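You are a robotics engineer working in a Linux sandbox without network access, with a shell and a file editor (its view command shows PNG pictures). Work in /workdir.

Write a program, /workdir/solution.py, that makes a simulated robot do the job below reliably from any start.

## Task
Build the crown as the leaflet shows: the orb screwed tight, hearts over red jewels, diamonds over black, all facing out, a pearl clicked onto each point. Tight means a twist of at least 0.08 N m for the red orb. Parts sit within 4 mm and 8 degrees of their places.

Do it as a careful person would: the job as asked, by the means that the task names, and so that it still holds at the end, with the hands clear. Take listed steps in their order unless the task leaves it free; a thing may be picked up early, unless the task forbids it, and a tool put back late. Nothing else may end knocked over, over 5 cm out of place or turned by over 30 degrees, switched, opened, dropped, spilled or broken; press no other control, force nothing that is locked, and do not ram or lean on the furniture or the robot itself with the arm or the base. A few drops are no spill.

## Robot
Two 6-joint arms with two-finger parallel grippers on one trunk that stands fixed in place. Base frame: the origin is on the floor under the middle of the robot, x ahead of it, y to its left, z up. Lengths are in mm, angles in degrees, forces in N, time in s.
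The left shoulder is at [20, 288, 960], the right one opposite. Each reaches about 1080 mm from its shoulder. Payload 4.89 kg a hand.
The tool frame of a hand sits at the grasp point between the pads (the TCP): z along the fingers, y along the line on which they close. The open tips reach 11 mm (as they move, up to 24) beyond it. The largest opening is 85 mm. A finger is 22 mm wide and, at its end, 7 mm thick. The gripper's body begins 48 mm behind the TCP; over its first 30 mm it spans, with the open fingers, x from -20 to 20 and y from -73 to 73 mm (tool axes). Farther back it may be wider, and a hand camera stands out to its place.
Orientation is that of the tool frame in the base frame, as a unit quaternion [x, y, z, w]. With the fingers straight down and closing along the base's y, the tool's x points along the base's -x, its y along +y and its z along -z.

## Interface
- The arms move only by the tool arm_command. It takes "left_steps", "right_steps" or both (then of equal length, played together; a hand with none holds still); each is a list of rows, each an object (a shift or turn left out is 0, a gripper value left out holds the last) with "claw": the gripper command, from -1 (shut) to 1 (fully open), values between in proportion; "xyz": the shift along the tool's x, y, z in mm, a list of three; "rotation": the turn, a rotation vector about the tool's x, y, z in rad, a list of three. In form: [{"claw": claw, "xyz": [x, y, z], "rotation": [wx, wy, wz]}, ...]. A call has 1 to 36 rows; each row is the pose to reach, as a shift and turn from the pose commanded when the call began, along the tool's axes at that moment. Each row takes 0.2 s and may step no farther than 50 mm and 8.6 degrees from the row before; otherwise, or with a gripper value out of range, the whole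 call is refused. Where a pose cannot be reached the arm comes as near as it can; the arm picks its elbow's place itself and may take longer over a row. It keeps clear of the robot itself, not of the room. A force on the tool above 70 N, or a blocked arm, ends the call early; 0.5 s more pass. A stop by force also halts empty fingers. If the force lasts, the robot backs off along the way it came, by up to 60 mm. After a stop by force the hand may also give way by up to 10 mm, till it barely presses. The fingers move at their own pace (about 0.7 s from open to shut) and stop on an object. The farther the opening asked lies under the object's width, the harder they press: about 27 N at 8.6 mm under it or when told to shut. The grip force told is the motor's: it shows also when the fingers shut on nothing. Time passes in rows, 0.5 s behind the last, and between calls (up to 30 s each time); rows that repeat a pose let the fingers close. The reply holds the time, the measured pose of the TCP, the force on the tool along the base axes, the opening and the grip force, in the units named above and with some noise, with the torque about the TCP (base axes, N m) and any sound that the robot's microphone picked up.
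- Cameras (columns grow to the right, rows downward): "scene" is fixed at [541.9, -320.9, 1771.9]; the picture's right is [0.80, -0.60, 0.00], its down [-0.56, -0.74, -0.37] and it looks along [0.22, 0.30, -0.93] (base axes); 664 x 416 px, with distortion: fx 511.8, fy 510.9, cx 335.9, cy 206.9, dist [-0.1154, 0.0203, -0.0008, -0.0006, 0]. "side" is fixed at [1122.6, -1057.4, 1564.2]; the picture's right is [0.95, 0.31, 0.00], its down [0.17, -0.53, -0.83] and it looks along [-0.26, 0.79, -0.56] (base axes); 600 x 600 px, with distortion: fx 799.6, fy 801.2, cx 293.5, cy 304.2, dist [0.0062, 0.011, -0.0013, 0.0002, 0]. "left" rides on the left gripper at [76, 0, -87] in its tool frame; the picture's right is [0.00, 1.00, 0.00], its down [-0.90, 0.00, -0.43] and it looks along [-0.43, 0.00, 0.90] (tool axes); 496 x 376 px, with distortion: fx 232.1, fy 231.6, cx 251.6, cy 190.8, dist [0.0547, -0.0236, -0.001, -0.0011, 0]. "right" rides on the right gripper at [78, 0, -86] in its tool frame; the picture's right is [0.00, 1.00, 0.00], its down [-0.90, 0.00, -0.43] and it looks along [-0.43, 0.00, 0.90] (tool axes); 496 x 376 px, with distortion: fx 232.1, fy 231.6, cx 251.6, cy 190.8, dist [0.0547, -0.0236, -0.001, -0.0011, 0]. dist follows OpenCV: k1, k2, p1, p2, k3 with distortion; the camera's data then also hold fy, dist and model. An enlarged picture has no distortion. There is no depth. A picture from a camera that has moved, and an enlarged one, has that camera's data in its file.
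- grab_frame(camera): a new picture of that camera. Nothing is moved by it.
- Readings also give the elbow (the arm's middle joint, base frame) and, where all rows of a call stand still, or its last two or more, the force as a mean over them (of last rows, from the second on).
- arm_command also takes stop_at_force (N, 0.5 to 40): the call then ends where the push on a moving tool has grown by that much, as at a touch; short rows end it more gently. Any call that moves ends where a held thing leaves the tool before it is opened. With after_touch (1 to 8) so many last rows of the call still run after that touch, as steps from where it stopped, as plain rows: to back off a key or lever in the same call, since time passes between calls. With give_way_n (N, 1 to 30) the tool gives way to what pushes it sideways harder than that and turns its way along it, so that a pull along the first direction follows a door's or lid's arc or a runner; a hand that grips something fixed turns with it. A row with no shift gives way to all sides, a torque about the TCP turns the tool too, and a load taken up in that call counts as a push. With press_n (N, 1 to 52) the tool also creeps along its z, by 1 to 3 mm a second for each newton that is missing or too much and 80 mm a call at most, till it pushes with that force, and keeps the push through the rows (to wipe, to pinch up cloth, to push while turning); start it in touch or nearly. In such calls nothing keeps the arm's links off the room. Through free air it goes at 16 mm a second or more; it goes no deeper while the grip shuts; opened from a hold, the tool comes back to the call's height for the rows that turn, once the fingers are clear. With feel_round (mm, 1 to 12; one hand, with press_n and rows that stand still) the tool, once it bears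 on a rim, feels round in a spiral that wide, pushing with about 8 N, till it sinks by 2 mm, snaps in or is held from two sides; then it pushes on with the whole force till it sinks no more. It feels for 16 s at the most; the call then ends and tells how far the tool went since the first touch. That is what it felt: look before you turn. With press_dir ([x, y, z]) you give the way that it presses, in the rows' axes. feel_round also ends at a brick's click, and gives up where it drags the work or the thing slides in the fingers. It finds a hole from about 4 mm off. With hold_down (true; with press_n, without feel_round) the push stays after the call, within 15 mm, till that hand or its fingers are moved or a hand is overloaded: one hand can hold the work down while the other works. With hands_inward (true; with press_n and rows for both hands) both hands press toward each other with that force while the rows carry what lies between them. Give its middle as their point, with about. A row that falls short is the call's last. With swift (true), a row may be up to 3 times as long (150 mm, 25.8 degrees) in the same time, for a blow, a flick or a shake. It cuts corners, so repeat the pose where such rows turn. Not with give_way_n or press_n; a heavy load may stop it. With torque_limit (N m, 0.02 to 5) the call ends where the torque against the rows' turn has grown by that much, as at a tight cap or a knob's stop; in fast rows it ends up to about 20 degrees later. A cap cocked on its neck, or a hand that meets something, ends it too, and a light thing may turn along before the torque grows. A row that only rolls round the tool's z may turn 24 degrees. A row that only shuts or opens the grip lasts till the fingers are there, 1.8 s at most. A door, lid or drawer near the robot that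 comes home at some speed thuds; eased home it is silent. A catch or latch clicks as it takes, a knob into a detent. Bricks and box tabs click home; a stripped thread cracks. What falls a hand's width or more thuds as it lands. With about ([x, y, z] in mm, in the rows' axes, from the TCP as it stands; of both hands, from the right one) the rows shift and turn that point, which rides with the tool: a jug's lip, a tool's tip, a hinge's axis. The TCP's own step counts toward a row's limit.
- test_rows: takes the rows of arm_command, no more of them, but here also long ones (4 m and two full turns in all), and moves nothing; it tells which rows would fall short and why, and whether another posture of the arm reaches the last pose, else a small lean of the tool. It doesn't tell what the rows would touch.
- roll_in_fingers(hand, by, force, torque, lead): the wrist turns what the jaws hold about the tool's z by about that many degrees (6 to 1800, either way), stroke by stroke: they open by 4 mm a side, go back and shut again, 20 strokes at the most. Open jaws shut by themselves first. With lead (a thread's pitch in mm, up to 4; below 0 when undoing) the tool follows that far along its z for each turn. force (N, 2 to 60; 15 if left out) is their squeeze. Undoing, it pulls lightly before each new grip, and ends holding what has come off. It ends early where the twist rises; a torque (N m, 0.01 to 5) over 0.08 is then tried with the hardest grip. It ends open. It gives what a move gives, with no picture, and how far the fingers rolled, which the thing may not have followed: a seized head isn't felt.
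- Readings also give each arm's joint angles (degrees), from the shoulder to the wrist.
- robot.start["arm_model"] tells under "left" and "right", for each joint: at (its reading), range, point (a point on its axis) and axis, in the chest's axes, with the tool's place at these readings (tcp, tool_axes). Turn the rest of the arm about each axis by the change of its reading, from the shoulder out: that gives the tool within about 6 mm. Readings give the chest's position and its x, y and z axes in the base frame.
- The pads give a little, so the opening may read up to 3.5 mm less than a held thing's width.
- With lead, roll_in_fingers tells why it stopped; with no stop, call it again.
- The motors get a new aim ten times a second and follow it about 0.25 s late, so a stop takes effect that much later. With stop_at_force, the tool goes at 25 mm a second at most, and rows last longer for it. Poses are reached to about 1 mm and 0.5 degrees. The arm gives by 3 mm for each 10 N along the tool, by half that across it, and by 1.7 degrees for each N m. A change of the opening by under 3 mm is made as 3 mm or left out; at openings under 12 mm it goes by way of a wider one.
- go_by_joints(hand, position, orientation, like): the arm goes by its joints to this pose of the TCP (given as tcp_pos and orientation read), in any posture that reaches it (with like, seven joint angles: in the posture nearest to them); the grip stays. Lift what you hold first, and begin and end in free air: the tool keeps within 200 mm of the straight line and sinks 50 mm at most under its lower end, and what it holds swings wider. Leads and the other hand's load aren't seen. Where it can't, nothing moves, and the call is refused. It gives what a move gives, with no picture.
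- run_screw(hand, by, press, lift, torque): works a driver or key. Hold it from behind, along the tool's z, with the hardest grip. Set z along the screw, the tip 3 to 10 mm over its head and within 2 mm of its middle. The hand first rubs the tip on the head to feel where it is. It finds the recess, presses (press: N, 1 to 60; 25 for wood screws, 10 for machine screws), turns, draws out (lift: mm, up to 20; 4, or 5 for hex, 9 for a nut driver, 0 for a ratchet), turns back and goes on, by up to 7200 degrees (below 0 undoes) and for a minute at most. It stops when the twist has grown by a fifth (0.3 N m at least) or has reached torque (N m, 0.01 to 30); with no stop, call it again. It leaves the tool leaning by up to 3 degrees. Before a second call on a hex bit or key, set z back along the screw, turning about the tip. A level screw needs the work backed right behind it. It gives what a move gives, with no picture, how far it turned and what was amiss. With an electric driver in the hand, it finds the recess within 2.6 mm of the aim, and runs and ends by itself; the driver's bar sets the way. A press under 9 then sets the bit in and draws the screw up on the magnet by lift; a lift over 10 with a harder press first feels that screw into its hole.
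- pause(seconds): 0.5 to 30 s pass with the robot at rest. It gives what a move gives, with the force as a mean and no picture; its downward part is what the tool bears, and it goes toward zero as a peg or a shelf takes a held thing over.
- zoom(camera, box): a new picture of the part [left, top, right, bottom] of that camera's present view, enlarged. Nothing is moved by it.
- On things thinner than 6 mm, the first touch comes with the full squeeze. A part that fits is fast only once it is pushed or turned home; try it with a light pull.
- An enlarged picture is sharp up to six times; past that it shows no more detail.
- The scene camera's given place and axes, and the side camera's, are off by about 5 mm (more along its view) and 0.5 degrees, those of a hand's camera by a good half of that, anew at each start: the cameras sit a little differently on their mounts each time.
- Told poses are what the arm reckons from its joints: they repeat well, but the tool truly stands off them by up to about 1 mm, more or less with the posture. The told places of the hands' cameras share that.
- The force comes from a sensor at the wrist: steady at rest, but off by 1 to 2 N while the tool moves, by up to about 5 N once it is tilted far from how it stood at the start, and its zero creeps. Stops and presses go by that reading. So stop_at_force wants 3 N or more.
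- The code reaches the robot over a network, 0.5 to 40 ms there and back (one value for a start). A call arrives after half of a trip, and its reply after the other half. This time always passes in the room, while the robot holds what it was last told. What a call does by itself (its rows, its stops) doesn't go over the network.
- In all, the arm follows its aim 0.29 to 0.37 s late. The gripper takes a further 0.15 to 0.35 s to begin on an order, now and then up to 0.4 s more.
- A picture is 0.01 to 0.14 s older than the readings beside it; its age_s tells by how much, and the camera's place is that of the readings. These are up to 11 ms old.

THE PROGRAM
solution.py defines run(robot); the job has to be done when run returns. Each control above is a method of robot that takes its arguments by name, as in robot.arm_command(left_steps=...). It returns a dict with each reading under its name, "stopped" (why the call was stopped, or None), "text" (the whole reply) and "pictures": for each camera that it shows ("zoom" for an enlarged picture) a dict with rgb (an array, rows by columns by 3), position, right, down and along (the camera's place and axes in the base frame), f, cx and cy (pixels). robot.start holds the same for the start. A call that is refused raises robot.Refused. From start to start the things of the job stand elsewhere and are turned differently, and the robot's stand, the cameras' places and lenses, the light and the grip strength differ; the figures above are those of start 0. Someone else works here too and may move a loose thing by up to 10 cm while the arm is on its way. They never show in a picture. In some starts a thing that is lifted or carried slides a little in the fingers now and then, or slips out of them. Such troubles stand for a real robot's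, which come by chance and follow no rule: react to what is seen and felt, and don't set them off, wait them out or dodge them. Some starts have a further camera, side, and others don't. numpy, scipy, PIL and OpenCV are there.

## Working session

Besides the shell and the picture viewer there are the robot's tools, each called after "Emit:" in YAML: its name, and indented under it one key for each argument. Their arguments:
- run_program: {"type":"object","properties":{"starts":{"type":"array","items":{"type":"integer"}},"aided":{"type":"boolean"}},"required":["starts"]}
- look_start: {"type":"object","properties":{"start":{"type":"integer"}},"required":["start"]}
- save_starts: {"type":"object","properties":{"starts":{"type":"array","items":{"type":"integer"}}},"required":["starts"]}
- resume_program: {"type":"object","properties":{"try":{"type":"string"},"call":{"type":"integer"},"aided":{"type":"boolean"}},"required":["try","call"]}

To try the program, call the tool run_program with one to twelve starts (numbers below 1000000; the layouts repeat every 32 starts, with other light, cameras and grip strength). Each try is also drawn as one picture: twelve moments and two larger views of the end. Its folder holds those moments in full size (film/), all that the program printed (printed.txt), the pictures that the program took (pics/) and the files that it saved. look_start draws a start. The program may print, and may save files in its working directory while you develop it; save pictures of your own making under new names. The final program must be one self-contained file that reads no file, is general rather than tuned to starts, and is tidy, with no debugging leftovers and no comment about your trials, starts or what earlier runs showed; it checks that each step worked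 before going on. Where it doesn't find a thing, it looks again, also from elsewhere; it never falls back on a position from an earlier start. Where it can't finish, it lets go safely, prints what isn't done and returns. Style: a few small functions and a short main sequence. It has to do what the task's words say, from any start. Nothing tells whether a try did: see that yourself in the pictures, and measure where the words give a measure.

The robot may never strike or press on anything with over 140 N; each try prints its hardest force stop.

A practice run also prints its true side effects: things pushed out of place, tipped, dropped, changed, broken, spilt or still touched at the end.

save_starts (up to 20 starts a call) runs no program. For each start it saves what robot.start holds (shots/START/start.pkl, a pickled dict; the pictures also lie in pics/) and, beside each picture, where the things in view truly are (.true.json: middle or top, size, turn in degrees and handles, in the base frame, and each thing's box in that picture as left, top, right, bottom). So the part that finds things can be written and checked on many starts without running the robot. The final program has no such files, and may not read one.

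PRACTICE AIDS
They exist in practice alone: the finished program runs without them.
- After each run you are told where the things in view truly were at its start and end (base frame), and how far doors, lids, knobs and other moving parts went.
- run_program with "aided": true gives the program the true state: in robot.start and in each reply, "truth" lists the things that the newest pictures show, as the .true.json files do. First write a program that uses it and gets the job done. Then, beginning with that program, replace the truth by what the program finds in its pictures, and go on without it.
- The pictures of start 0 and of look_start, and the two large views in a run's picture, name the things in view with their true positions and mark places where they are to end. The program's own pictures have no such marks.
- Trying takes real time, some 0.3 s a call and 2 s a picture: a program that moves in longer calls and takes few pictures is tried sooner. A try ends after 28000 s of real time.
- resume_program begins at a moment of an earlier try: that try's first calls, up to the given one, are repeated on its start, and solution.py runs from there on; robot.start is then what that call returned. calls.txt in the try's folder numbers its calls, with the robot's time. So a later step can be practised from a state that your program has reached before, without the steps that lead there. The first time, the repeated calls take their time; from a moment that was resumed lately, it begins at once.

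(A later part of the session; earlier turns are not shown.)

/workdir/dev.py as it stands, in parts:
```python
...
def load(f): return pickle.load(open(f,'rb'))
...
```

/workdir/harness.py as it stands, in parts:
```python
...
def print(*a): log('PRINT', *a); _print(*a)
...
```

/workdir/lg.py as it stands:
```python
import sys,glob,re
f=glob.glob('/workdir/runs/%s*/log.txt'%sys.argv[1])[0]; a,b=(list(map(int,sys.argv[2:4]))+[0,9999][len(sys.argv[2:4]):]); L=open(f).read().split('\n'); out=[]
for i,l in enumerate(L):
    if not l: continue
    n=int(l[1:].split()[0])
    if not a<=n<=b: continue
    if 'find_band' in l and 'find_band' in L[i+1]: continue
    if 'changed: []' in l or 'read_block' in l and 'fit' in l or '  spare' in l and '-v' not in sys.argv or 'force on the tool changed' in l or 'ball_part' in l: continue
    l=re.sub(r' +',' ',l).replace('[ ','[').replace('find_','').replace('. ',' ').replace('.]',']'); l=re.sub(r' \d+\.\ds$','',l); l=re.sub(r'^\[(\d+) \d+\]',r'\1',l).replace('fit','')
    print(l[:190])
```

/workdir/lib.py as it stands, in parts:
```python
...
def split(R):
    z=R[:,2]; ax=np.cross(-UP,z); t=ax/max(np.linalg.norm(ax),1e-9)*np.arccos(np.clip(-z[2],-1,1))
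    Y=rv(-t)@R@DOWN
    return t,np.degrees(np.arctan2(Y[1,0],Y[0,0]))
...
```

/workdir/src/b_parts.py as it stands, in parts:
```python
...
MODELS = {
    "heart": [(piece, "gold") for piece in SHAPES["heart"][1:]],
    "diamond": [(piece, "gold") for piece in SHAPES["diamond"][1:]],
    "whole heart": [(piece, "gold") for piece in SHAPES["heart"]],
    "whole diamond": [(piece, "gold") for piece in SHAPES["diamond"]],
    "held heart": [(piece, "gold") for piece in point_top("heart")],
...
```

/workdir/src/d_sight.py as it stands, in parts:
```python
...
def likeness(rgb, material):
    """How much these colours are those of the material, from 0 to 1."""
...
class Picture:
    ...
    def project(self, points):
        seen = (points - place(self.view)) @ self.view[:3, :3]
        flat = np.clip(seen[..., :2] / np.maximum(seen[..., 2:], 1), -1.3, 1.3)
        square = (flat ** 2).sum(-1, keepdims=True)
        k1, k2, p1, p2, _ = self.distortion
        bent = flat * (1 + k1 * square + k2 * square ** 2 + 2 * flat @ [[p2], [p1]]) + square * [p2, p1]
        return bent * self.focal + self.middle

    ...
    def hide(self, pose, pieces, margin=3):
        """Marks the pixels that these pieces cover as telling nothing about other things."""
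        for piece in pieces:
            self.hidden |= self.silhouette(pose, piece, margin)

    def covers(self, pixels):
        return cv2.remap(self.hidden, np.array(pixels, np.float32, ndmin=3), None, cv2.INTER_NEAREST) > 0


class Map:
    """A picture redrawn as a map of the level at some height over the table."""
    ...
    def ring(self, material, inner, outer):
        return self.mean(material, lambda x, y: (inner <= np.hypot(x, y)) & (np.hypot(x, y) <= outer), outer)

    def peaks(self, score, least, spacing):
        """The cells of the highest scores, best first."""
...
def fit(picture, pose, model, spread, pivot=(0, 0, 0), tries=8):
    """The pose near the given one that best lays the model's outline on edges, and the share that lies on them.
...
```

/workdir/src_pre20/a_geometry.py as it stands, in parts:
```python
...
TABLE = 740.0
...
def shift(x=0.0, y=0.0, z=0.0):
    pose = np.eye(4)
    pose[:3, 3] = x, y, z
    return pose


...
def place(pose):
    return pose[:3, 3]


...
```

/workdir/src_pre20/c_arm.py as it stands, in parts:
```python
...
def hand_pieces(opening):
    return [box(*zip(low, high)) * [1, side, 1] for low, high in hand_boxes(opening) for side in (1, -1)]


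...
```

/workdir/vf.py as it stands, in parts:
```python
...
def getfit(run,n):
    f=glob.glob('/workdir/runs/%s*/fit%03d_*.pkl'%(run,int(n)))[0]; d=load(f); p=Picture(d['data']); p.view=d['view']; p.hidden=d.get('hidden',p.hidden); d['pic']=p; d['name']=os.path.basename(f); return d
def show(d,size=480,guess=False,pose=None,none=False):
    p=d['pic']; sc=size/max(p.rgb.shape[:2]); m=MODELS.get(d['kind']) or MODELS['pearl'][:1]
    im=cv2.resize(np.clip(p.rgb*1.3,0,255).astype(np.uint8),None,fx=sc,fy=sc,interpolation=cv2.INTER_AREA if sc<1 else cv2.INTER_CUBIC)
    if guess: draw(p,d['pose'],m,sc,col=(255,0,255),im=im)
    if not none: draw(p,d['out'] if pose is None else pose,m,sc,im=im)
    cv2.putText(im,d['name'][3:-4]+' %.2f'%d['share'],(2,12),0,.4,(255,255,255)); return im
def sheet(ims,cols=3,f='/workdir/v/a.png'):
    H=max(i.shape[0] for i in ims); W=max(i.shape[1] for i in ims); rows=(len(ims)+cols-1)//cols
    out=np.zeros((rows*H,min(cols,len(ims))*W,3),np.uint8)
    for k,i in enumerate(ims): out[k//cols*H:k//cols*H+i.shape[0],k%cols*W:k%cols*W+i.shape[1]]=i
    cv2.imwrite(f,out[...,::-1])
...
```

Emit:
run_program:
  starts: [1048,1049,1050,1051,1052,1053,1054,1055,1056,1057,1058,1059]

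```text
start 1048: the program ran to its end; ended at 954 s after 377 calls; force stops 0; side effects: none; picture: runs/039_start1048/film.png
truly, at the start (base frame, mm): crown band middle [783.0, 25.0, 776.0], turned 170.0 degrees; tall heart point middle [748.0, 190.0, 799.0], turned -90.0 degrees; short diamond point middle [716.0, -177.0, 788.0], turned -93.0 degrees; tall heart point middle [888.0, 190.0, 799.0], turned -90.0 degrees; short diamond point middle [818.0, 190.0, 788.0], turned -90.0 degrees; tall heart point middle [856.0, -184.0, 799.0], turned -93.0 degrees; short diamond point middle [786.0, -181.0, 788.0], turned -93.0 degrees; pearl middle [891.0, 272.0, 750.0], turned 125.0 degrees; pearl middle [901.0, -383.0, 750.0], turned -53.0 degrees; pearl middle [657.0, 177.0, 750.0], turned 104.0 degrees; pearl middle [979.0, -119.0, 750.0], turned -133.0 degrees; pearl middle [674.0, 273.0, 750.0], turned 132.0 degrees; pearl middle [742.0, -292.0, 750.0], turned 177.0 degrees; red orb middle [630.0, -150.0, 754.0], turned 84.0 degrees; slotted block middle [818.0, 190.0, 753.0], turned -90.0 degrees; rib section middle [688.0, -521.0, 754.0], turned -82.0 degrees
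truly, at the end (base frame, mm): crown band middle [784.0, 29.0, 776.0], turned -8.0 degrees; tall heart point middle [856.0, 57.0, 818.0], turned 112.0 degrees; short diamond point middle [713.0, 1.0, 807.0], turned -69.0 degrees; tall heart point middle [773.0, -47.0, 818.0], turned -8.0 degrees; short diamond point middle [845.0, -18.0, 807.0], turned 51.0 degrees; tall heart point middle [724.0, 77.0, 818.0], turned -128.0 degrees; short diamond point middle [796.0, 105.0, 807.0], turned 172.0 degrees; pearl middle [856.0, 57.0, 874.0], turned 106.0 degrees; pearl middle [845.0, -18.0, 852.0], turned -12.0 degrees; pearl middle [724.0, 77.0, 874.0], turned 105.0 degrees; pearl middle [713.0, 1.0, 852.0], turned -111.0 degrees; pearl middle [796.0, 105.0, 852.0], turned 113.0 degrees; pearl middle [773.0, -47.0, 874.0], turned -163.0 degrees; red orb middle [784.0, 29.0, 823.0], turned 46.0 degrees
The crown is built.

start 1049: the program ran to its end; ended at 935 s after 369 calls; force stops 0; side effects: none; picture: runs/039_start1049/film.png
truly, at the start (base frame, mm): crown band middle [791.0, -36.0, 776.0], turned 180.0 degrees; tall heart point middle [735.0, 193.0, 799.0], turned -89.0 degrees; short diamond point middle [725.0, -249.0, 788.0], turned -67.0 degrees; tall heart point middle [875.0, 196.0, 799.0], turned -89.0 degrees; short diamond point middle [805.0, 195.0, 788.0], turned -89.0 degrees; tall heart point middle [853.0, -194.0, 799.0], turned -67.0 degrees; short diamond point middle [789.0, -221.0, 788.0], turned -67.0 degrees; pearl middle [721.0, 286.0, 750.0], turned 34.0 degrees; pearl middle [966.0, -197.0, 750.0], turned -121.0 degrees; pearl middle [828.0, 329.0, 750.0], turned -9.0 degrees; pearl middle [637.0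, -32.0, 750.0], turned 114.0 degrees; pearl middle [915.0, 46.0, 750.0], turned -108.0 degrees; pearl middle [636.0, -389.0, 750.0], turned -49.0 degrees; red orb middle [627.0, -136.0, 754.0], turned 117.0 degrees; slotted block middle [789.0, -221.0, 753.0], turned -67.0 degrees; slotted block middle [805.0, 195.0, 753.0], turned -89.0 degrees
truly, at the end (base frame, mm): crown band middle [792.0, -37.0, 776.0], turned 157.0 degrees; tall heart point middle [716.0, -46.0, 818.0], turned -83.0 degrees; short diamond point middle [763.0, -107.0, 807.0], turned -23.0 degrees; tall heart point middle [839.0, -97.0, 818.0], turned 37.0 degrees; short diamond point middle [746.0, 24.0, 807.0], turned -143.0 degrees; tall heart point middle [822.0, 34.0, 818.0], turned 157.0 degrees; short diamond point middle [868.0, -27.0, 807.0], turned 97.0 degrees; pearl middle [746.0, 24.0, 852.0], turned 21.0 degrees; pearl middle [839.0, -97.0, 874.0], turned -114.0 degrees; pearl middle [822.0, 34.0, 874.0], turned -45.0 degrees; pearl middle [716.0, -46.0, 874.0], turned 127.0 degrees; pearl middle [868.0, -27.0, 852.0], turned -61.0 degrees; pearl middle [763.0, -107.0, 852.0], turned -22.0 degrees; red orb middle [792.0, -37.0, 823.0], turned 170.0 degrees
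The crown is built.

start 1050: the program ran to its end; ended at 1051 s after 413 calls; force stops 0; side effects: none; picture: runs/039_start1050/film.png
truly, at the start (base frame, mm): crown band middle [895.0, -8.0, 776.0], turned -6.0 degrees; tall heart point middle [675.0, 191.0, 799.0], turned -100.0 degrees; short diamond point middle [752.0, -170.0, 788.0], turned -90.0 degrees; tall heart point middle [813.0, 167.0, 799.0], turned -100.0 degrees; short diamond point middle [744.0, 179.0, 788.0], turned -100.0 degrees; tall heart point middle [892.0, -171.0, 799.0], turned -90.0 degrees; short diamond point middle [822.0, -171.0, 788.0], turned -90.0 degrees; pearl middle [725.0, 314.0, 750.0], turned -41.0 degrees; pearl middle [955.0, -299.0, 750.0], turned -154.0 degrees; pearl middle [649.0, 316.0, 750.0], turned 9.0 degrees; pearl middle [755.0, -85.0, 750.0], turned -119.0 degrees; pearl middle [899.0, 153.0, 750.0], turned -158.0 degrees; pearl middle [814.0, -417.0, 750.0], turned -60.0 degrees; red orb middle [720.0, 65.0, 754.0], turned -81.0 degrees; slotted block middle [744.0, 179.0, 753.0], turned -100.0 degrees; slotted block middle [822.0, -171.0, 753.0], turned -90.0 degrees
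truly, at the end (base frame, mm): crown band middle [898.0, -9.0, 776.0], turned -125.0 degrees; tall heart point middle [968.0, 23.0, 818.0], turned 115.0 degrees; short diamond point middle [829.0, -41.0, 807.0], turned -65.0 degrees; tall heart point middle [891.0, -85.0, 818.0], turned -5.0 degrees; short diamond point middle [905.0, 68.0, 807.0], turned 175.0 degrees; tall heart point middle [836.0, 35.0, 818.0], turned -125.0 degrees; short diamond point middle [961.0, -53.0, 807.0], turned 55.0 degrees; pearl middle [905.0, 68.0, 852.0], turned -56.0 degrees; pearl middle [961.0, -53.0, 852.0], turned -131.0 degrees; pearl middle [836.0, 35.0, 874.0], turned -26.0 degrees; pearl middle [829.0, -41.0, 852.0], turned -115.0 degrees; pearl middle [968.0, 23.0, 874.0], turned -174.0 degrees; pearl middle [891.0, -85.0, 874.0], turned -35.0 degrees; red orb middle [898.0, -9.0, 823.0], turned 42.0 degrees
The crown is built.

start 1051: the program ran to its end; ended at 1029 s after 402 calls; force stops 0; side effects: none; picture: runs/039_start1051/film.png
truly, at the start (base frame, mm): crown band middle [821.0, -24.0, 776.0], turned 7.0 degrees; tall heart point middle [745.0, 177.0, 799.0], turned -53.0 degrees; short diamond point middle [767.0, -196.0, 788.0], turned -90.0 degrees; tall heart point middle [857.0, 261.0, 799.0], turned -53.0 degrees; short diamond point middle [801.0, 219.0, 788.0], turned -53.0 degrees; tall heart point middle [907.0, -196.0, 799.0], turned -90.0 degrees; short diamond point middle [837.0, -196.0, 788.0], turned -90.0 degrees; pearl middle [738.0, 368.0, 750.0], turned 129.0 degrees; pearl middle [824.0, -278.0, 750.0], turned 4.0 degrees; pearl middle [633.0, -37.0, 750.0], turned -137.0 degrees; pearl middle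 [889.0, -300.0, 750.0], turned -108.0 degrees; pearl middle [943.0, 150.0, 750.0], turned -16.0 degrees; pearl middle [895.0, -367.0, 750.0], turned 50.0 degrees; red orb middle [652.0, -223.0, 754.0], turned -17.0 degrees; rib section middle [688.0, -521.0, 754.0], turned -82.0 degrees; belly section middle [803.0, -520.0, 754.0], turned -78.0 degrees
truly, at the end (base frame, mm): crown band middle [823.0, -22.0, 776.0], turned 169.0 degrees; tall heart point middle [881.0, -73.0, 818.0], turned 49.0 degrees; short diamond point middle [766.0, 28.0, 807.0], turned -131.0 degrees; tall heart point middle [838.0, 53.0, 818.0], turned 169.0 degrees; short diamond point middle [896.0, 2.0, 807.0], turned 109.0 degrees; tall heart point middle [751.0, -47.0, 818.0], turned -71.0 degrees; short diamond point middle [808.0, -98.0, 807.0], turned -11.0 degrees; pearl middle [766.0, 28.0, 852.0], turned 105.0 degrees; pearl middle [808.0, -98.0, 852.0], turned 24.0 degrees; pearl middle [751.0, -47.0, 874.0], turned -140.0 degrees; pearl middle [881.0, -73.0, 874.0], turned -89.0 degrees; pearl middle [838.0, 53.0, 874.0], turned -46.0 degrees; pearl middle [896.0, 2.0, 852.0], turned 91.0 degrees; red orb middle [823.0, -22.0, 823.0], turned 20.0 degrees
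The crown is built.

start 1052: the program ran to its end; ended at 1233 s after 480 calls; force stops 0; side effects: none; picture: runs/039_start1052/film.png
truly, at the start (base frame, mm): crown band middle [923.0, -73.0, 776.0], turned 10.0 degrees; tall heart point middle [733.0, 141.0, 799.0], turned -73.0 degrees; short diamond point middle [789.0, -263.0, 788.0], turned -113.0 degrees; tall heart point middle [867.0, 183.0, 799.0], turned -73.0 degrees; short diamond point middle [800.0, 162.0, 788.0], turned -73.0 degrees; tall heart point middle [918.0, -317.0, 799.0], turned -113.0 degrees; short diamond point middle [853.0, -290.0, 788.0], turned -113.0 degrees; pearl middle [741.0, -70.0, 750.0], turned -157.0 degrees; pearl middle [682.0, -279.0, 750.0], turned 164.0 degrees; pearl middle [862.0, 260.0, 750.0], turned -89.0 degrees; pearl middle [936.0, -410.0, 750.0], turned 134.0 degrees; pearl middle [788.0, 18.0, 750.0], turned 133.0 degrees; pearl middle [692.0, -196.0, 750.0], turned 70.0 degrees; red orb middle [863.0, -414.0, 754.0], turned -129.0 degrees; slotted block middle [800.0, 162.0, 753.0], turned -73.0 degrees
truly, at the end (base frame, mm): crown band middle [924.0, -74.0, 776.0], turned 126.0 degrees; tall heart point middle [854.0, -43.0, 818.0], turned -114.0 degrees; short diamond point middle [994.0, -105.0, 807.0], turned 66.0 degrees; tall heart point middle [986.0, -29.0, 818.0], turned 126.0 degrees; short diamond point middle [862.0, -120.0, 807.0], turned -54.0 degrees; tall heart point middle [933.0, -150.0, 818.0], turned 6.0 degrees; short diamond point middle [915.0, 2.0, 807.0], turned -174.0 degrees; pearl middle [933.0, -150.0, 874.0], turned -160.0 degrees; pearl middle [862.0, -120.0, 852.0], turned -179.0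 degrees; pearl middle [915.0, 2.0, 852.0], turned -133.0 degrees; pearl middle [994.0, -105.0, 852.0], turned 151.0 degrees; pearl middle [986.0, -29.0, 874.0], turned 70.0 degrees; pearl middle [854.0, -43.0, 874.0], turned 89.0 degrees; red orb middle [924.0, -74.0, 823.0], turned -8.0 degrees
Trouble: the right hand was stopped: stopped in row 7 (right hand): the held thing left the tool; the commanded pose is now the measured one
Trouble: the pearl is not where it was expected
The crown is built.

start 1053: the program ran to its end; ended at 947 s after 367 calls; force stops 0; side effects: none; picture: runs/039_start1053/film.png
truly, at the start (base frame, mm): crown band middle [838.0, -114.0, 776.0], turned 114.0 degrees; tall heart point middle [740.0, 143.0, 799.0], turned -95.0 degrees; short diamond point middle [694.0, -296.0, 788.0], turned -113.0 degrees; tall heart point middle [879.0, 131.0, 799.0], turned -95.0 degrees; short diamond point middle [809.0, 137.0, 788.0], turned -95.0 degrees; tall heart point middle [823.0, -352.0, 799.0], turned -113.0 degrees; short diamond point middle [759.0, -324.0, 788.0], turned -113.0 degrees; pearl middle [733.0, 40.0, 750.0], turned 82.0 degrees; pearl middle [670.0, -499.0, 750.0], turned -62.0 degrees; pearl middle [645.0, 224.0, 750.0], turned -167.0 degrees; pearl middle [635.0, -156.0, 750.0], turned -62.0 degrees; pearl middle [675.0, 57.0, 750.0], turned 79.0 degrees; pearl middle [812.0, -465.0, 750.0], turned 72.0 degrees; red orb middle [683.0, -30.0, 754.0], turned 87.0 degrees; slotted block middle [759.0, -324.0, 753.0], turned -113.0 degrees; slotted block middle [809.0, 137.0, 753.0], turned -95.0 degrees
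truly, at the end (base frame, mm): crown band middle [842.0, -116.0, 776.0], turned 3.0 degrees; tall heart point middle [906.0, -74.0, 818.0], turned 123.0 degrees; short diamond point middle [777.0, -157.0, 807.0], turned -57.0 degrees; tall heart point middle [846.0, -192.0, 818.0], turned 3.0 degrees; short diamond point middle [838.0, -39.0, 807.0], turned -177.0 degrees; tall heart point middle [773.0, -81.0, 818.0], turned -117.0 degrees; short diamond point middle [910.0, -150.0, 807.0], turned 63.0 degrees; pearl middle [910.0, -150.0, 852.0], turned 75.0 degrees; pearl middle [777.0, -157.0, 852.0], turned -28.0 degrees; pearl middle [838.0, -39.0, 852.0], turned 165.0 degrees; pearl middle [773.0, -81.0, 874.0], turned -54.0 degrees; pearl middle [906.0, -74.0, 874.0], turned 73.0 degrees; pearl middle [846.0, -192.0, 874.0], turned 105.0 degrees; red orb middle [842.0, -116.0, 823.0], turned 93.0 degrees
The crown is built.

start 1054: the program ran to its end; ended at 1612 s after 637 calls; force stops 0; side effects: none; picture: runs/039_start1054/film.png
truly, at the start (base frame, mm): crown band middle [882.0, 6.0, 776.0], turned -57.0 degrees; tall heart point middle [805.0, 212.0, 799.0], turned -76.0 degrees; short diamond point middle [667.0, -189.0, 788.0], turned -84.0 degrees; tall heart point middle [941.0, 245.0, 799.0], turned -76.0 degrees; short diamond point middle [873.0, 228.0, 788.0], turned -76.0 degrees; tall heart point middle [807.0, -175.0, 799.0], turned -84.0 degrees; short diamond point middle [737.0, -182.0, 788.0], turned -84.0 degrees; pearl middle [687.0, 156.0, 750.0], turned 125.0 degrees; pearl middle [717.0, 13.0, 750.0], turned -180.0 degrees; pearl middle [919.0, 381.0, 750.0], turned -139.0 degrees; pearl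 middle [773.0, -444.0, 750.0], turned 122.0 degrees; pearl middle [707.0, 276.0, 750.0], turned 149.0 degrees; pearl middle [842.0, -307.0, 750.0], turned -65.0 degrees; red orb middle [904.0, -179.0, 754.0], turned -115.0 degrees; slotted block middle [737.0, -182.0, 753.0], turned -84.0 degrees; rib section middle [688.0, -521.0, 754.0], turned -82.0 degrees
truly, at the end (base frame, mm): crown band middle [887.0, 8.0, 776.0], turned -135.0 degrees; tall heart point middle [961.0, 27.0, 818.0], turned 105.0 degrees; short diamond point middle [813.0, -12.0, 807.0], turned -75.0 degrees; tall heart point middle [867.0, -66.0, 818.0], turned -15.0 degrees; short diamond point middle [907.0, 82.0, 807.0], turned 165.0 degrees; tall heart point middle [833.0, 62.0, 818.0], turned -135.0 degrees; short diamond point middle [941.0, -47.0, 807.0], turned 45.0 degrees; pearl middle [813.0, -12.0, 852.0], turned 100.0 degrees; pearl middle [907.0, 82.0, 852.0], turned 174.0 degrees; pearl middle [961.0, 27.0, 874.0], turned 175.0 degrees; pearl middle [867.0, -66.0, 874.0], turned 157.0 degrees; pearl middle [833.0, 62.0, 874.0], turned 124.0 degrees; pearl middle [941.0, -47.0, 852.0], turned -30.0 degrees; red orb middle [887.0, 8.0, 823.0], turned 151.0 degrees
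Trouble: no heart can be brought to the crown
Trouble: the heart is not where it was expected
The crown is built.

start 1055: the program ran to its end; ended at 1005 s after 396 calls; force stops 0; side effects: none; picture: runs/039_start1055/film.png
truly, at the start (base frame, mm): crown band middle [876.0, 81.0, 776.0], turned -2.0 degrees; tall heart point middle [789.0, 266.0, 799.0], turned -102.0 degrees; short diamond point middle [751.0, -69.0, 788.0], turned -89.0 degrees; tall heart point middle [926.0, 237.0, 799.0], turned -102.0 degrees; short diamond point middle [857.0, 251.0, 788.0], turned -102.0 degrees; tall heart point middle [891.0, -67.0, 799.0], turned -89.0 degrees; short diamond point middle [821.0, -68.0, 788.0], turned -89.0 degrees; pearl middle [767.0, 429.0, 750.0], turned 108.0 degrees; pearl middle [747.0, 7.0, 750.0], turned -55.0 degrees; pearl middle [725.0, 345.0, 750.0], turned 24.0 degrees; pearl middle [729.0, 113.0, 750.0], turned 157.0 degrees; pearl middle [640.0, 145.0, 750.0], turned -77.0 degrees; pearl middle [689.0, -162.0, 750.0], turned -34.0 degrees; red orb middle [838.0, -149.0, 754.0], turned 105.0 degrees; rib section middle [688.0, -421.0, 754.0], turned -82.0 degrees; belly section middle [803.0, -420.0, 754.0], turned -78.0 degrees
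truly, at the end (base frame, mm): crown band middle [878.0, 81.0, 776.0], turned 166.0 degrees; tall heart point middle [933.0, 27.0, 818.0], turned 46.0 degrees; short diamond point middle [823.0, 134.0, 807.0], turned -134.0 degrees; tall heart point middle [805.0, 59.0, 818.0], turned -74.0 degrees; short diamond point middle [952.0, 102.0, 807.0], turned 106.0 degrees; tall heart point middle [896.0, 155.0, 818.0], turned 166.0 degrees; short diamond point middle [860.0, 7.0, 807.0], turned -14.0 degrees; pearl middle [896.0, 155.0, 874.0], turned 86.0 degrees; pearl middle [933.0, 27.0, 874.0], turned -59.0 degrees; pearl middle [823.0, 134.0, 852.0], turned 19.0 degrees; pearl middle [952.0, 102.0, 852.0], turned 152.0 degrees; pearl middle [805.0, 59.0, 874.0], turned -73.0 degrees; pearl middle [860.0, 7.0, 852.0], turned 3.0 degrees; red orb middle [878.0, 81.0, 823.0], turned 12.0 degrees
Trouble: the pearl is not where it was expected
The crown is built.

start 1056: the program ran to its end; ended at 993 s after 383 calls; force stops 0; side effects: none; picture: runs/039_start1056/film.png
truly, at the start (base frame, mm): crown band middle [860.0, -39.0, 776.0], turned 49.0 degrees; tall heart point middle [708.0, 69.0, 799.0], turned -50.0 degrees; short diamond point middle [868.0, -245.0, 788.0], turned -45.0 degrees; tall heart point middle [816.0, 159.0, 799.0], turned -50.0 degrees; short diamond point middle [762.0, 114.0, 788.0], turned -50.0 degrees; tall heart point middle [966.0, -146.0, 799.0], turned -45.0 degrees; short diamond point middle [917.0, -196.0, 788.0], turned -45.0 degrees; pearl middle [556.0, 216.0, 750.0], turned -114.0 degrees; pearl middle [903.0, -314.0, 750.0], turned 83.0 degrees; pearl middle [603.0, 122.0, 750.0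], turned -49.0 degrees; pearl middle [945.0, -259.0, 750.0], turned -121.0 degrees; pearl middle [659.0, -129.0, 750.0], turned -48.0 degrees; pearl middle [869.0, -354.0, 750.0], turned 3.0 degrees; red orb middle [698.0, -167.0, 754.0], turned -100.0 degrees; slotted block middle [762.0, 114.0, 753.0], turned -50.0 degrees
truly, at the end (base frame, mm): crown band middle [862.0, -39.0, 776.0], turned -133.0 degrees; tall heart point middle [936.0, -16.0, 818.0], turned 107.0 degrees; short diamond point middle [789.0, -61.0, 807.0], turned -73.0 degrees; tall heart point middle [845.0, -114.0, 818.0], turned -13.0 degrees; short diamond point middle [880.0, 36.0, 807.0], turned 167.0 degrees; tall heart point middle [806.0, 13.0, 818.0], turned -133.0 degrees; short diamond point middle [918.0, -91.0, 807.0], turned 47.0 degrees; pearl middle [806.0, 13.0, 874.0], turned -138.0 degrees; pearl middle [880.0, 36.0, 852.0], turned 120.0 degrees; pearl middle [789.0, -61.0, 852.0], turned -72.0 degrees; pearl middle [936.0, -17.0, 874.0], turned -144.0 degrees; pearl middle [845.0, -114.0, 874.0], turned -30.0 degrees; pearl middle [918.0, -91.0, 852.0], turned 21.0 degrees; red orb middle [862.0, -39.0, 823.0], turned 17.0 degrees
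The crown is built.

start 1057: the program ran to its end; ended at 1181 s after 471 calls; force stops 0; side effects: none; picture: runs/039_start1057/film.png
truly, at the start (base frame, mm): crown band middle [796.0, -54.0, 776.0], turned 123.0 degrees; tall heart point middle [748.0, 140.0, 799.0], turned -90.0 degrees; short diamond point middle [755.0, -276.0, 788.0], turned -86.0 degrees; tall heart point middle [888.0, 140.0, 799.0], turned -90.0 degrees; short diamond point middle [818.0, 140.0, 788.0], turned -90.0 degrees; tall heart point middle [895.0, -266.0, 799.0], turned -86.0 degrees; short diamond point middle [825.0, -271.0, 788.0], turned -86.0 degrees; pearl middle [929.0, 269.0, 750.0], turned -126.0 degrees; pearl middle [727.0, -349.0, 750.0], turned -100.0 degrees; pearl middle [951.0, 78.0, 750.0], turned -118.0 degrees; pearl middle [808.0, -481.0, 750.0], turned -83.0 degrees; pearl middle [698.0, 240.0, 750.0], turned 62.0 degrees; pearl middle [863.0, -370.0, 750.0], turned 79.0 degrees; red orb middle [752.0, 218.0, 754.0], turned -178.0 degrees; slotted block middle [825.0, -271.0, 753.0], turned -86.0 degrees; slotted block middle [818.0, 140.0, 753.0], turned -90.0 degrees
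truly, at the end (base frame, mm): crown band middle [799.0, -54.0, 776.0], turned 74.0 degrees; tall heart point middle [780.0, 20.0, 818.0], turned -166.0 degrees; short diamond point middle [854.0, -1.0, 807.0], turned 134.0 degrees; tall heart point middle [743.0, -107.0, 818.0], turned -46.0 degrees; short diamond point middle [817.0, -129.0, 807.0], turned 14.0 degrees; tall heart point middle [872.0, -76.0, 818.0], turned 74.0 degrees; short diamond point middle [725.0, -33.0, 807.0], turned -106.0 degrees; pearl middle [854.0, -1.0, 852.0], turned -160.0 degrees; pearl middle [817.0, -129.0, 852.0], turned -37.0 degrees; pearl middle [725.0, -33.0, 852.0], turned -136.0 degrees; pearl middle [743.0, -107.0, 874.0], turned -38.0 degrees; pearl middle [780.0, 20.0, 874.0], turned 26.0 degrees; pearl middle [872.0, -76.0, 874.0], turned 103.0 degrees; red orb middle [799.0, -54.0, 823.0], turned 83.0 degrees
Trouble: the left hand was stopped: stopped in row 6 (left hand): the held thing left the tool; the commanded pose is now the measured one
The crown is built.

start 1058: the program ran to its end; ended at 2135 s after 733 calls; force stops 0; side effects: crown orb on the floor; picture: runs/039_start1058/film.png
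truly, at the start (base frame, mm): crown band middle [809.0, -77.0, 776.0], turned -178.0 degrees; tall heart point middle [755.0, 149.0, 799.0], turned -69.0 degrees; short diamond point middle [746.0, -244.0, 788.0], turned -91.0 degrees; tall heart point middle [886.0, 199.0, 799.0], turned -69.0 degrees; short diamond point middle [820.0, 174.0, 788.0], turned -69.0 degrees; tall heart point middle [886.0, -246.0, 799.0], turned -91.0 degrees; short diamond point middle [816.0, -245.0, 788.0], turned -91.0 degrees; pearl middle [1036.0, 9.0, 750.0], turned 51.0 degrees; pearl middle [656.0, -131.0, 750.0], turned 144.0 degrees; pearl middle [1009.0, 191.0, 750.0], turned -159.0 degrees; pearl middle [655.0, -194.0, 750.0], turned 20.0 degrees; pearl middle [809.0, 71.0, 750.0], turned 77.0 degrees; pearl middle [785.0, -310.0, 750.0], turned 34.0 degrees; red orb middle [668.0, 4.0, 754.0], turned 151.0 degrees; slotted block middle [816.0, -245.0, 753.0], turned -91.0 degrees; rib section middle [688.0, -571.0, 754.0], turned -82.0 degrees
truly, at the end (base frame, mm): crown band middle [809.0, -77.0, 776.0], turned -178.0 degrees; tall heart point middle [755.0, 149.0, 799.0], turned -69.0 degrees; short diamond point middle [746.0, -244.0, 788.0], turned -91.0 degrees; tall heart point middle [886.0, 199.0, 799.0], turned -69.0 degrees; short diamond point middle [820.0, 174.0, 788.0], turned -69.0 degrees; tall heart point middle [886.0, -246.0, 799.0], turned -91.0 degrees; short diamond point middle [816.0, -245.0, 788.0], turned -91.0 degrees; pearl middle [1036.0, 9.0, 750.0], turned 51.0 degrees; pearl middle [656.0, -131.0, 750.0], turned 144.0 degrees; pearl middle [1009.0, 191.0, 750.0], turned -159.0 degrees; pearl middle [655.0, -194.0, 750.0],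 turned 20.0 degrees; pearl middle [809.0, 71.0, 750.0], turned 77.0 degrees; pearl middle [785.0, -310.0, 750.0], turned 34.0 degrees; red orb middle [559.0, 313.0, 14.0], turned 116.0 degrees
Trouble: the orb is not where it was expected
Trouble: no orb is to be seen
Trouble: no orb is to be seen
Trouble: no orb is to be seen
Trouble: no orb is to be seen
Trouble: no orb is to be seen
Trouble: no orb is to be seen
Trouble: no orb is to be seen
Trouble: no orb is to be seen
Trouble: no orb is to be seen
Trouble: no orb is to be seen
Trouble: no orb is to be seen
Trouble: no orb is to be seen
Not done: orb, screw, heart, heart, heart, diamond, diamond, diamond, pearl, pearl, pearl, pearl, pearl, pearl

start 1059: the program ran to its end; ended at 1037 s after 402 calls; force stops 0; side effects: none; picture: runs/039_start1059/film.png
truly, at the start (base frame, mm): crown band middle [734.0, 4.0, 776.0], turned 162.0 degrees; tall heart point middle [729.0, 201.0, 799.0], turned -86.0 degrees; short diamond point middle [708.0, -166.0, 788.0], turned -97.0 degrees; tall heart point middle [869.0, 210.0, 799.0], turned -86.0 degrees; short diamond point middle [799.0, 206.0, 788.0], turned -86.0 degrees; tall heart point middle [847.0, -184.0, 799.0], turned -97.0 degrees; short diamond point middle [777.0, -175.0, 788.0], turned -97.0 degrees; pearl middle [848.0, 336.0, 750.0], turned 122.0 degrees; pearl middle [812.0, -364.0, 750.0], turned 85.0 degrees; pearl middle [650.0, 233.0, 750.0], turned -12.0 degrees; pearl middle [899.0, 44.0, 750.0], turned -33.0 degrees; pearl middle [751.0, 384.0, 750.0], turned 17.0 degrees; pearl middle [665.0, -331.0, 750.0], turned 151.0 degrees; red orb middle [951.0, -294.0, 754.0], turned 20.0 degrees; slotted block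 middle [777.0, -175.0, 753.0], turned -97.0 degrees; slotted block middle [799.0, 206.0, 753.0], turned -86.0 degrees
truly, at the end (base frame, mm): crown band middle [734.0, 5.0, 776.0], turned 141.0 degrees; tall heart point middle [658.0, 17.0, 818.0], turned -99.0 degrees; short diamond point middle [809.0, -7.0, 807.0], turned 81.0 degrees; tall heart point middle [761.0, -66.0, 818.0], turned 21.0 degrees; short diamond point middle [685.0, -55.0, 807.0], turned -39.0 degrees; tall heart point middle [782.0, 64.0, 818.0], turned 141.0 degrees; short diamond point middle [706.0, 76.0, 807.0], turned -159.0 degrees; pearl middle [809.0, -7.0, 852.0], turned 94.0 degrees; pearl middle [761.0, -66.0, 874.0], turned 118.0 degrees; pearl middle [706.0, 76.0, 852.0], turned -21.0 degrees; pearl middle [658.0, 17.0, 874.0], turned -44.0 degrees; pearl middle [782.0, 64.0, 874.0], turned 5.0 degrees; pearl middle [685.0, -55.0, 852.0], turned 162.0 degrees; red orb middle [734.0, 5.0, 823.0], turned 118.0 degrees
Trouble: the right hand was stopped: stopped in row 8 (right hand): the held thing left the tool; the commanded pose is now the measured one
The crown is built.
```

```bash
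cd /workdir && export OMP_NUM_THREADS=1; python3 lg.py 039_start1058 0 110 -v | cut -c1-150 | sed -n 11,70p
```

```text
20 -> [('diamond', 179), ('diamond', 179), ('heart', 179)]
20 spare [('o', 674, 2), ('p', 656, -132), ('p', 654, -194), ('p', 810, 72), ('p', 784, -310), ('p', 1012, 192), ('p', 1038, 8)] 2175
20 take 0.23 left orb at [674 2 754.9] tilt 15 roll 4 -> [808.6 -77.7 827.4] tilt 15 roll -3
24 ! ['heard: thud']
25 008_ball_orb q 0.01 no truth
25 PRINT Trouble: the orb is not where it was expected
27 == survey; left: o s h h h d d d p p p p p p
33 009_inspect_block_block q 0.56 d [-0.4 0.2 -0.1] [0 0 0] no truth
33 read_block 
33 -> [('heart', -159), ('diamond', -159), ('heart', -159)]
38 010_inspect_block_block q 0.58 d [-0.1 -0.1 -0.1] [0 0 -0] no truth
38 read_block 
38 -> [('diamond', 179), ('diamond', 179), ('heart', 179)]
38 spot_changes orb
38 -> [[560.0, 184.0]]
47 011_match_orb [560 184] None
58 012_match_orb [674 2] None
58 spare [('p', 656, -132), ('p', 654, -194), ('p', 810, 72), ('p', 784, -310), ('p', 1012, 192), ('p', 1038, 8)] 2168
79 PRINT Trouble: no orb is to be seen
81 == survey; left: o s h h h d d d p p p p p p
87 014_band_band q 0.73 d [0 0 0] [0 -0 -0] no truth
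92 015_inspect_block_block q 0.56 d [2.7 -0.9 -0.1] [0 0 0.8] no truth
92 read_block 
92 -> [('heart', -159), ('diamond', -159), ('heart', -159)]
97 016_inspect_block_block q 0.58 d [0.3 -6.7 -0.1] [0 -0 -0.7] no truth
97 read_block 
97 -> [('diamond', 179), ('diamond', 179), ('heart', 179)]
97 spot_changes orb
97 -> [[560.0, 184.0]]
106 017_match_orb [560 184] None
```

```bash
cd /workdir && export OMP_NUM_THREADS=1 && python3 - <<'E'
from vf import *
ims=[show(getfit('038_start1024',n),420) for n in (10,11)]; print(getfit('038_start1024',11)['shares'][:5])
for f in sorted(glob.glob('runs/039_start1058/fit*find_ball*'))[:4]: ims.append(show(getfit('039_start1058',f.split('/fit')[1][:3]),420))
sheet(ims,3)
E
```

```text
[np.float64(0.12027792106749344), np.float64(0.12215736919422825), np.float64(0.03448162264164314), np.float64(0.15274911987263018), np.float64(0.10184597373903455)]
```

View /workdir/v/a.png

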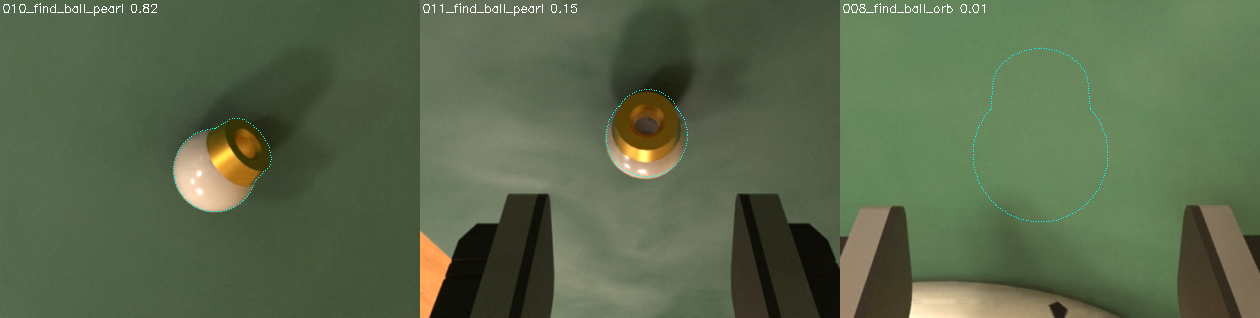

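```bash
cd /workdir && export OMP_NUM_THREADS=1 && sed -n 20,28p runs/039_start1058/calls.txt; ls runs/039_start1058/scene*.pkl | head -5; ls runs/039_start1058/film | head -3; python3 - <<'E'
from vf import *
ims=[]
for f in sorted(glob.glob('runs/039_start1058/scene*.pkl'))[1:3]:
    d,_=load(f); p=Picture(d); im=np.clip(p.rgb*1.2,0,255).astype(np.uint8).copy()
    for q,c in (([668,4,755],(255,255,0)),([560,184,755],(0,255,255)),([559,313,14],(255,0,255))):
        u,v=p.project(np.array([q]))[0]; cv2.circle(im,(int(u),int(v)),12,c,1)
    ims.append(im)
sheet(ims,2)
E
```

```text
20 68.4 s zoom
21 77.1 s arm_command
22 78.0 s arm_command
23 83.5 s arm_command
24 85.2 s arm_command
25 85.3 s zoom
26 90.2 s arm_command
27 91.3 s arm_command
28 96.3 s arm_command
runs/039_start1058/scene003.pkl
runs/039_start1058/scene011.pkl
runs/039_start1058/scene012.pkl
runs/039_start1058/scene030.pkl
runs/039_start1058/scene084.pkl
00_0s.png
01_54s.png
02_134s.png
```

View /workdir/v/a.png

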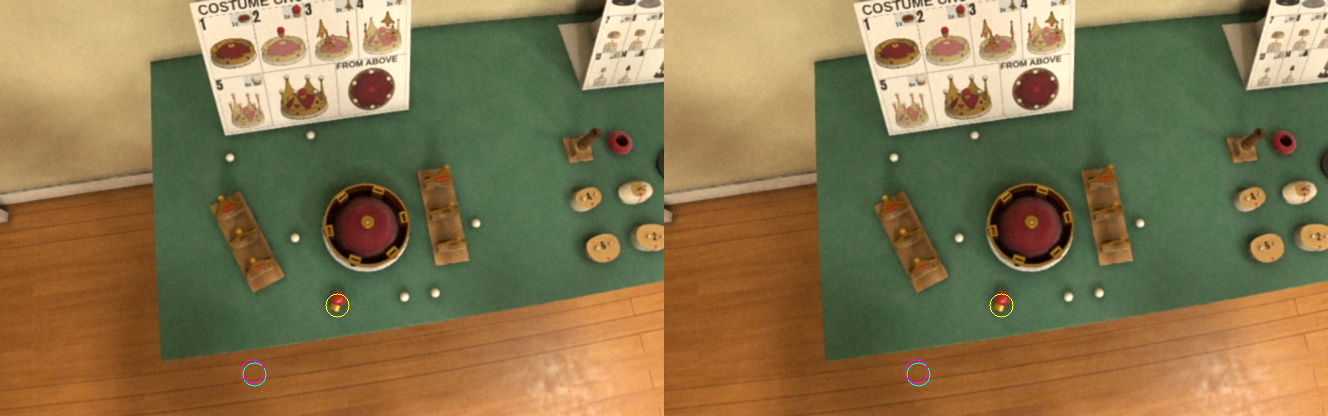

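```bash
cd /workdir && export OMP_NUM_THREADS=1 && python3 - <<'E'
from vf import *
d=getfit('038_start1024',11); p=d['pic']; e=place(d['pose']); p.hide(d['hand'],hand_pieces(d['width'])[:4],0)
level=Map(p,e[2]-TABLE,e[:2],(45,45),1.0); score=level.ring('white',0,9)-level.ring('white',12,17)
cells=level.peaks(score*~p.covers(p.project(level.points)),.4,20); print(e,[(level.points[c],score[c]) for c in cells])
print(fit(p,shift(*e),MODELS['pearl'][:1],(4,4,8,1,1,1),tries=6)[1], fit(p,d['pose'],MODELS['pearl'],(.7,1.5,1.5,6,1,.1),tries=1)[1])
cv2.imwrite('v/a.png',np.hstack([p.rgb[...,::-1],np.dstack([likeness(p.rgb,'white')*255]*3)])[::2,::2])
E
python3 lg.py 039_start1054 | grep -v -E "touch|step|_band|read_block|inspect_block|-> \[" | cut -c1-140 | sed -n 1,110p
```

```text
[531.01   6.29 748.92] [(array([569.01, -30.71, 748.92]), np.float32(0.50449383)), (array([509.01, -26.71, 748.92]), np.float32(0.4170515))]
0.51321020687612 0.7268710044603094
0 == survey; left: o s h h h d d d p p p p p p
4 001_calibrate_pads q 0.91 d [2.6 -0.2 -3.6] [-0 -0.1 0.1]
5 002_calibrate_pads q 0.90 d [0.6 0.3 -4.2] [0.1 0 -0.1]
23 008_ball_orb q 0.85 no truth
23 -> (False, 48.0)
23 turn_crown 
23 rearrange 
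25 009_ball_orb q 0.83 no truth
29 -> (True, 29.7)
29 lay_down 
34 == survey; left: o s h h h d d d p p p p p p
40 010_ball_orb q 0.83 no truth
40 -> (False, 47.5)
40 turn_crown 
40 rearrange 
43 011_ball_orb q 0.76 no truth
47 -> (True, 28.8)
47 lay_down 
53 == survey; left: o s h h h d d d p p p p p p
59 012_ball_orb q 0.74 no truth
63 -> (True, 28.8)
63 put_on orb [881.7 5.5 826.8]
65 013_held_ball_orb q 0.73 d [0.1 0.3 -0 ] [0 -0 -0] no truth 
70 -> True
70 == survey; left: s h h h d d d p p p p p p
73 screw_orb 
119 ! ['stopped in row 9 (left hand): the torque grew by the amount asked; the commanded pose is now the measured one']
125 == survey; left: h h h d d d p p p p p p
136 018_point_heart q 0.76 d [0.2 -1.4 0.8] [-0.1 0 0.1] no truth
141 -> (True, 4.0)
141 put_on heart [810.5 -23.7 785.7]
143 019_held_point_heart q 0.82 d [-0.1 0.4 -0.8] [0.2 0.1 0.2] no truth 
149 021_point_heart q 0.53 d [0.5 0.7 1 ] [-0 -0.2 -0.2] no truth
149 -> True
149 == survey; left: h h d d d p p p p p p
155 022_point_heart q 0.74 d [-0.4 -2.3 -0.2] [-0.4 -0.1 0.1] no truth
160 -> (True, 5.9)
160 put_on heart [890.2 81.7 786.1]
165 023_held_point_heart q 0.70 d [-1.1 -7.7 -1.8] [-5 0.7 0.7] no truth SLIDE
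169 ! ['stopped in row 2 (right hand): it sank and bears again, or is held from two sides; the commanded pose is now the measured one']
169 FEEL dz -7.7 F [-0.6 -1.6 4.1] w 5.9
170 -> False
170 put_on heart [890.7 81.1 786.6]
172 025_held_point_heart q 0.73 d [-0 -0.5 -0.3] [-0.2 0.2 -0.1] no truth 
176 ! ['stopped in row 2 (right hand): it sank and bears again, or is held from two sides; the commanded pose is now the measured one']
176 FEEL dz -6.5 F [-0.9 -1.1 2.9] w 5.9
177 -> False
177 put_on heart [891.4 81.7 786.3]
179 027_held_point_heart q 0.71 d [-0.1 -0.3 0.3] [-0.1 0.2 -0.2] no truth 
183 ! ['stopped in row 2 (right hand): it sank and bears again, or is held from two sides; the commanded pose is now the measured one']
183 FEEL dz -7.5 F [-1.7 -1.1 3.8] w 5.9
184 -> False
184 put_on heart [891 81.4 786.4]
186 029_held_point_heart q 0.72 d [-0.1 -0.4 -0.2] [-0.1 0.1 -0.3] no truth 
190 ! ['stopped in row 2 (right hand): it sank and bears again, or is held from two sides; the commanded pose is now the measured one']
190 FEEL dz -7.8 F [-1.3 -1.5 3.4] w 5.9
191 -> False
191 put_on heart [891.6 81.5 786.2]
193 031_held_point_heart q 0.73 d [-0.2 -0 -0.6] [0.2 0.1 -0.3] no truth 
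197 ! ['stopped in row 2 (right hand): it sank and bears again, or is held from two sides; the commanded pose is now the measured one']
197 FEEL dz -7.9 F [-1.3 -1.5 3.5] w 5.9
198 -> False
198 put_on heart [892.1 81.6 786.3]
200 033_held_point_heart q 0.74 d [-0.2 -0.1 -0.1] [-0.1 0.1 -0.4] no truth 
204 ! ['stopped in row 2 (right hand): it sank and bears again, or is held from two sides; the commanded pose is now the measured one']
204 FEEL dz -8.9 F [-1.6 -1.5 3.4] w 5.9
205 -> False
205 put_on heart [892.2 81.5 786.2]
207 035_held_point_heart q 0.70 d [-0.2 0.3 0.3] [0.2 0.2 -0.3] no truth 
211 ! ['stopped in row 2 (right hand): it sank and bears again, or is held from two sides; the commanded pose is now the measured one']
211 FEEL dz -7.4 F [-1.8 -1.5 3.8] w 5.9
212 -> False
212 PRINT Trouble: no heart can be brought to the crown
214 == survey; left: h h d d d p p p p p p
218 put_on heart [892.4 81.8 785.8]
222 037_held_point_heart q 0.69 d [-0.2 0.2 0.4] [0 -0 -0.5] no truth 
226 ! ['stopped in row 2 (right hand): it sank and bears again, or is held from two sides; the commanded pose is now the measured one']
226 FEEL dz -7.4 F [-1.6 -1.4 3.4] w 5.9
227 -> False
227 put_on heart [893.1 81.5 786.1]
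229 039_held_point_heart q 0.68 d [-0.2 -0.3 -0.2] [-0 0.3 -0.3] no truth 
233 ! ['stopped in row 2 (right hand): it sank and bears again, or is held from two sides; the commanded pose is now the measured one']
233 FEEL dz -6.9 F [-1.2 -0.8 2.9] w 5.9
234 -> False
234 put_on heart [893.4 81.7 786.1]
236 041_held_point_heart q 0.66 d [-0.3 -0.2 -0.1] [0.1 0.3 -0.5] no truth 
240 ! ['stopped in row 2 (right hand): it sank and bears again, or is held from two sides; the commanded pose is now the measured one']
240 FEEL dz -8.5 F [-0.8 -1.3 3.3] w 5.9
241 -> False
241 put_on heart [893.8 81.9 786.2]
243 043_held_point_heart q 0.66 d [-0.4 0.4 0.5] [0.1 0.2 -0.7] no truth 
247 ! ['stopped in row 2 (right hand): it sank and bears again, or is held from two sides; the commanded pose is now the measured one']
247 FEEL dz -8.6 F [-1.4 -2 3.5] w 5.9
248 -> False
248 put_on heart [894.2 81.8 786.1]
250 045_held_point_heart q 0.67 d [-0.4 0.5 0.4] [0.3 0.3 -0.5] no truth 
254 FEEL dz -5.0 F [1 1.3 9.3] w 5.5
257 047_point_heart q 0.25 d [-1.9 0.9 0.1] [-0.1 -2.3 -3.4] no truth
257 PRINT Trouble: the heart is not where it was expected
259 == survey; left: h d d d p p p p p p
271 050_point_heart q 0.08 d [-0.3 -3 0.5] [-3.2 -0.3 0.9] no truth
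271 spot_changes heart
283 051_match_heart [894.6 81.4] (array([899.9, 76.2, 799.3]), np.float64(0.06), 'no truth')
283 turn_crown 
283 rearrange 
289 -> (True, 10.8)
289 put_aside 
289 lay_down 
293 == survey; left: h h d d d p p p p p p
296 spot_changes heart[ WARN:0@0.510] global loadsave.cpp:1063 imwrite_ Unsupported depth image for selected encoder is fallbacked to CV_8U.
```

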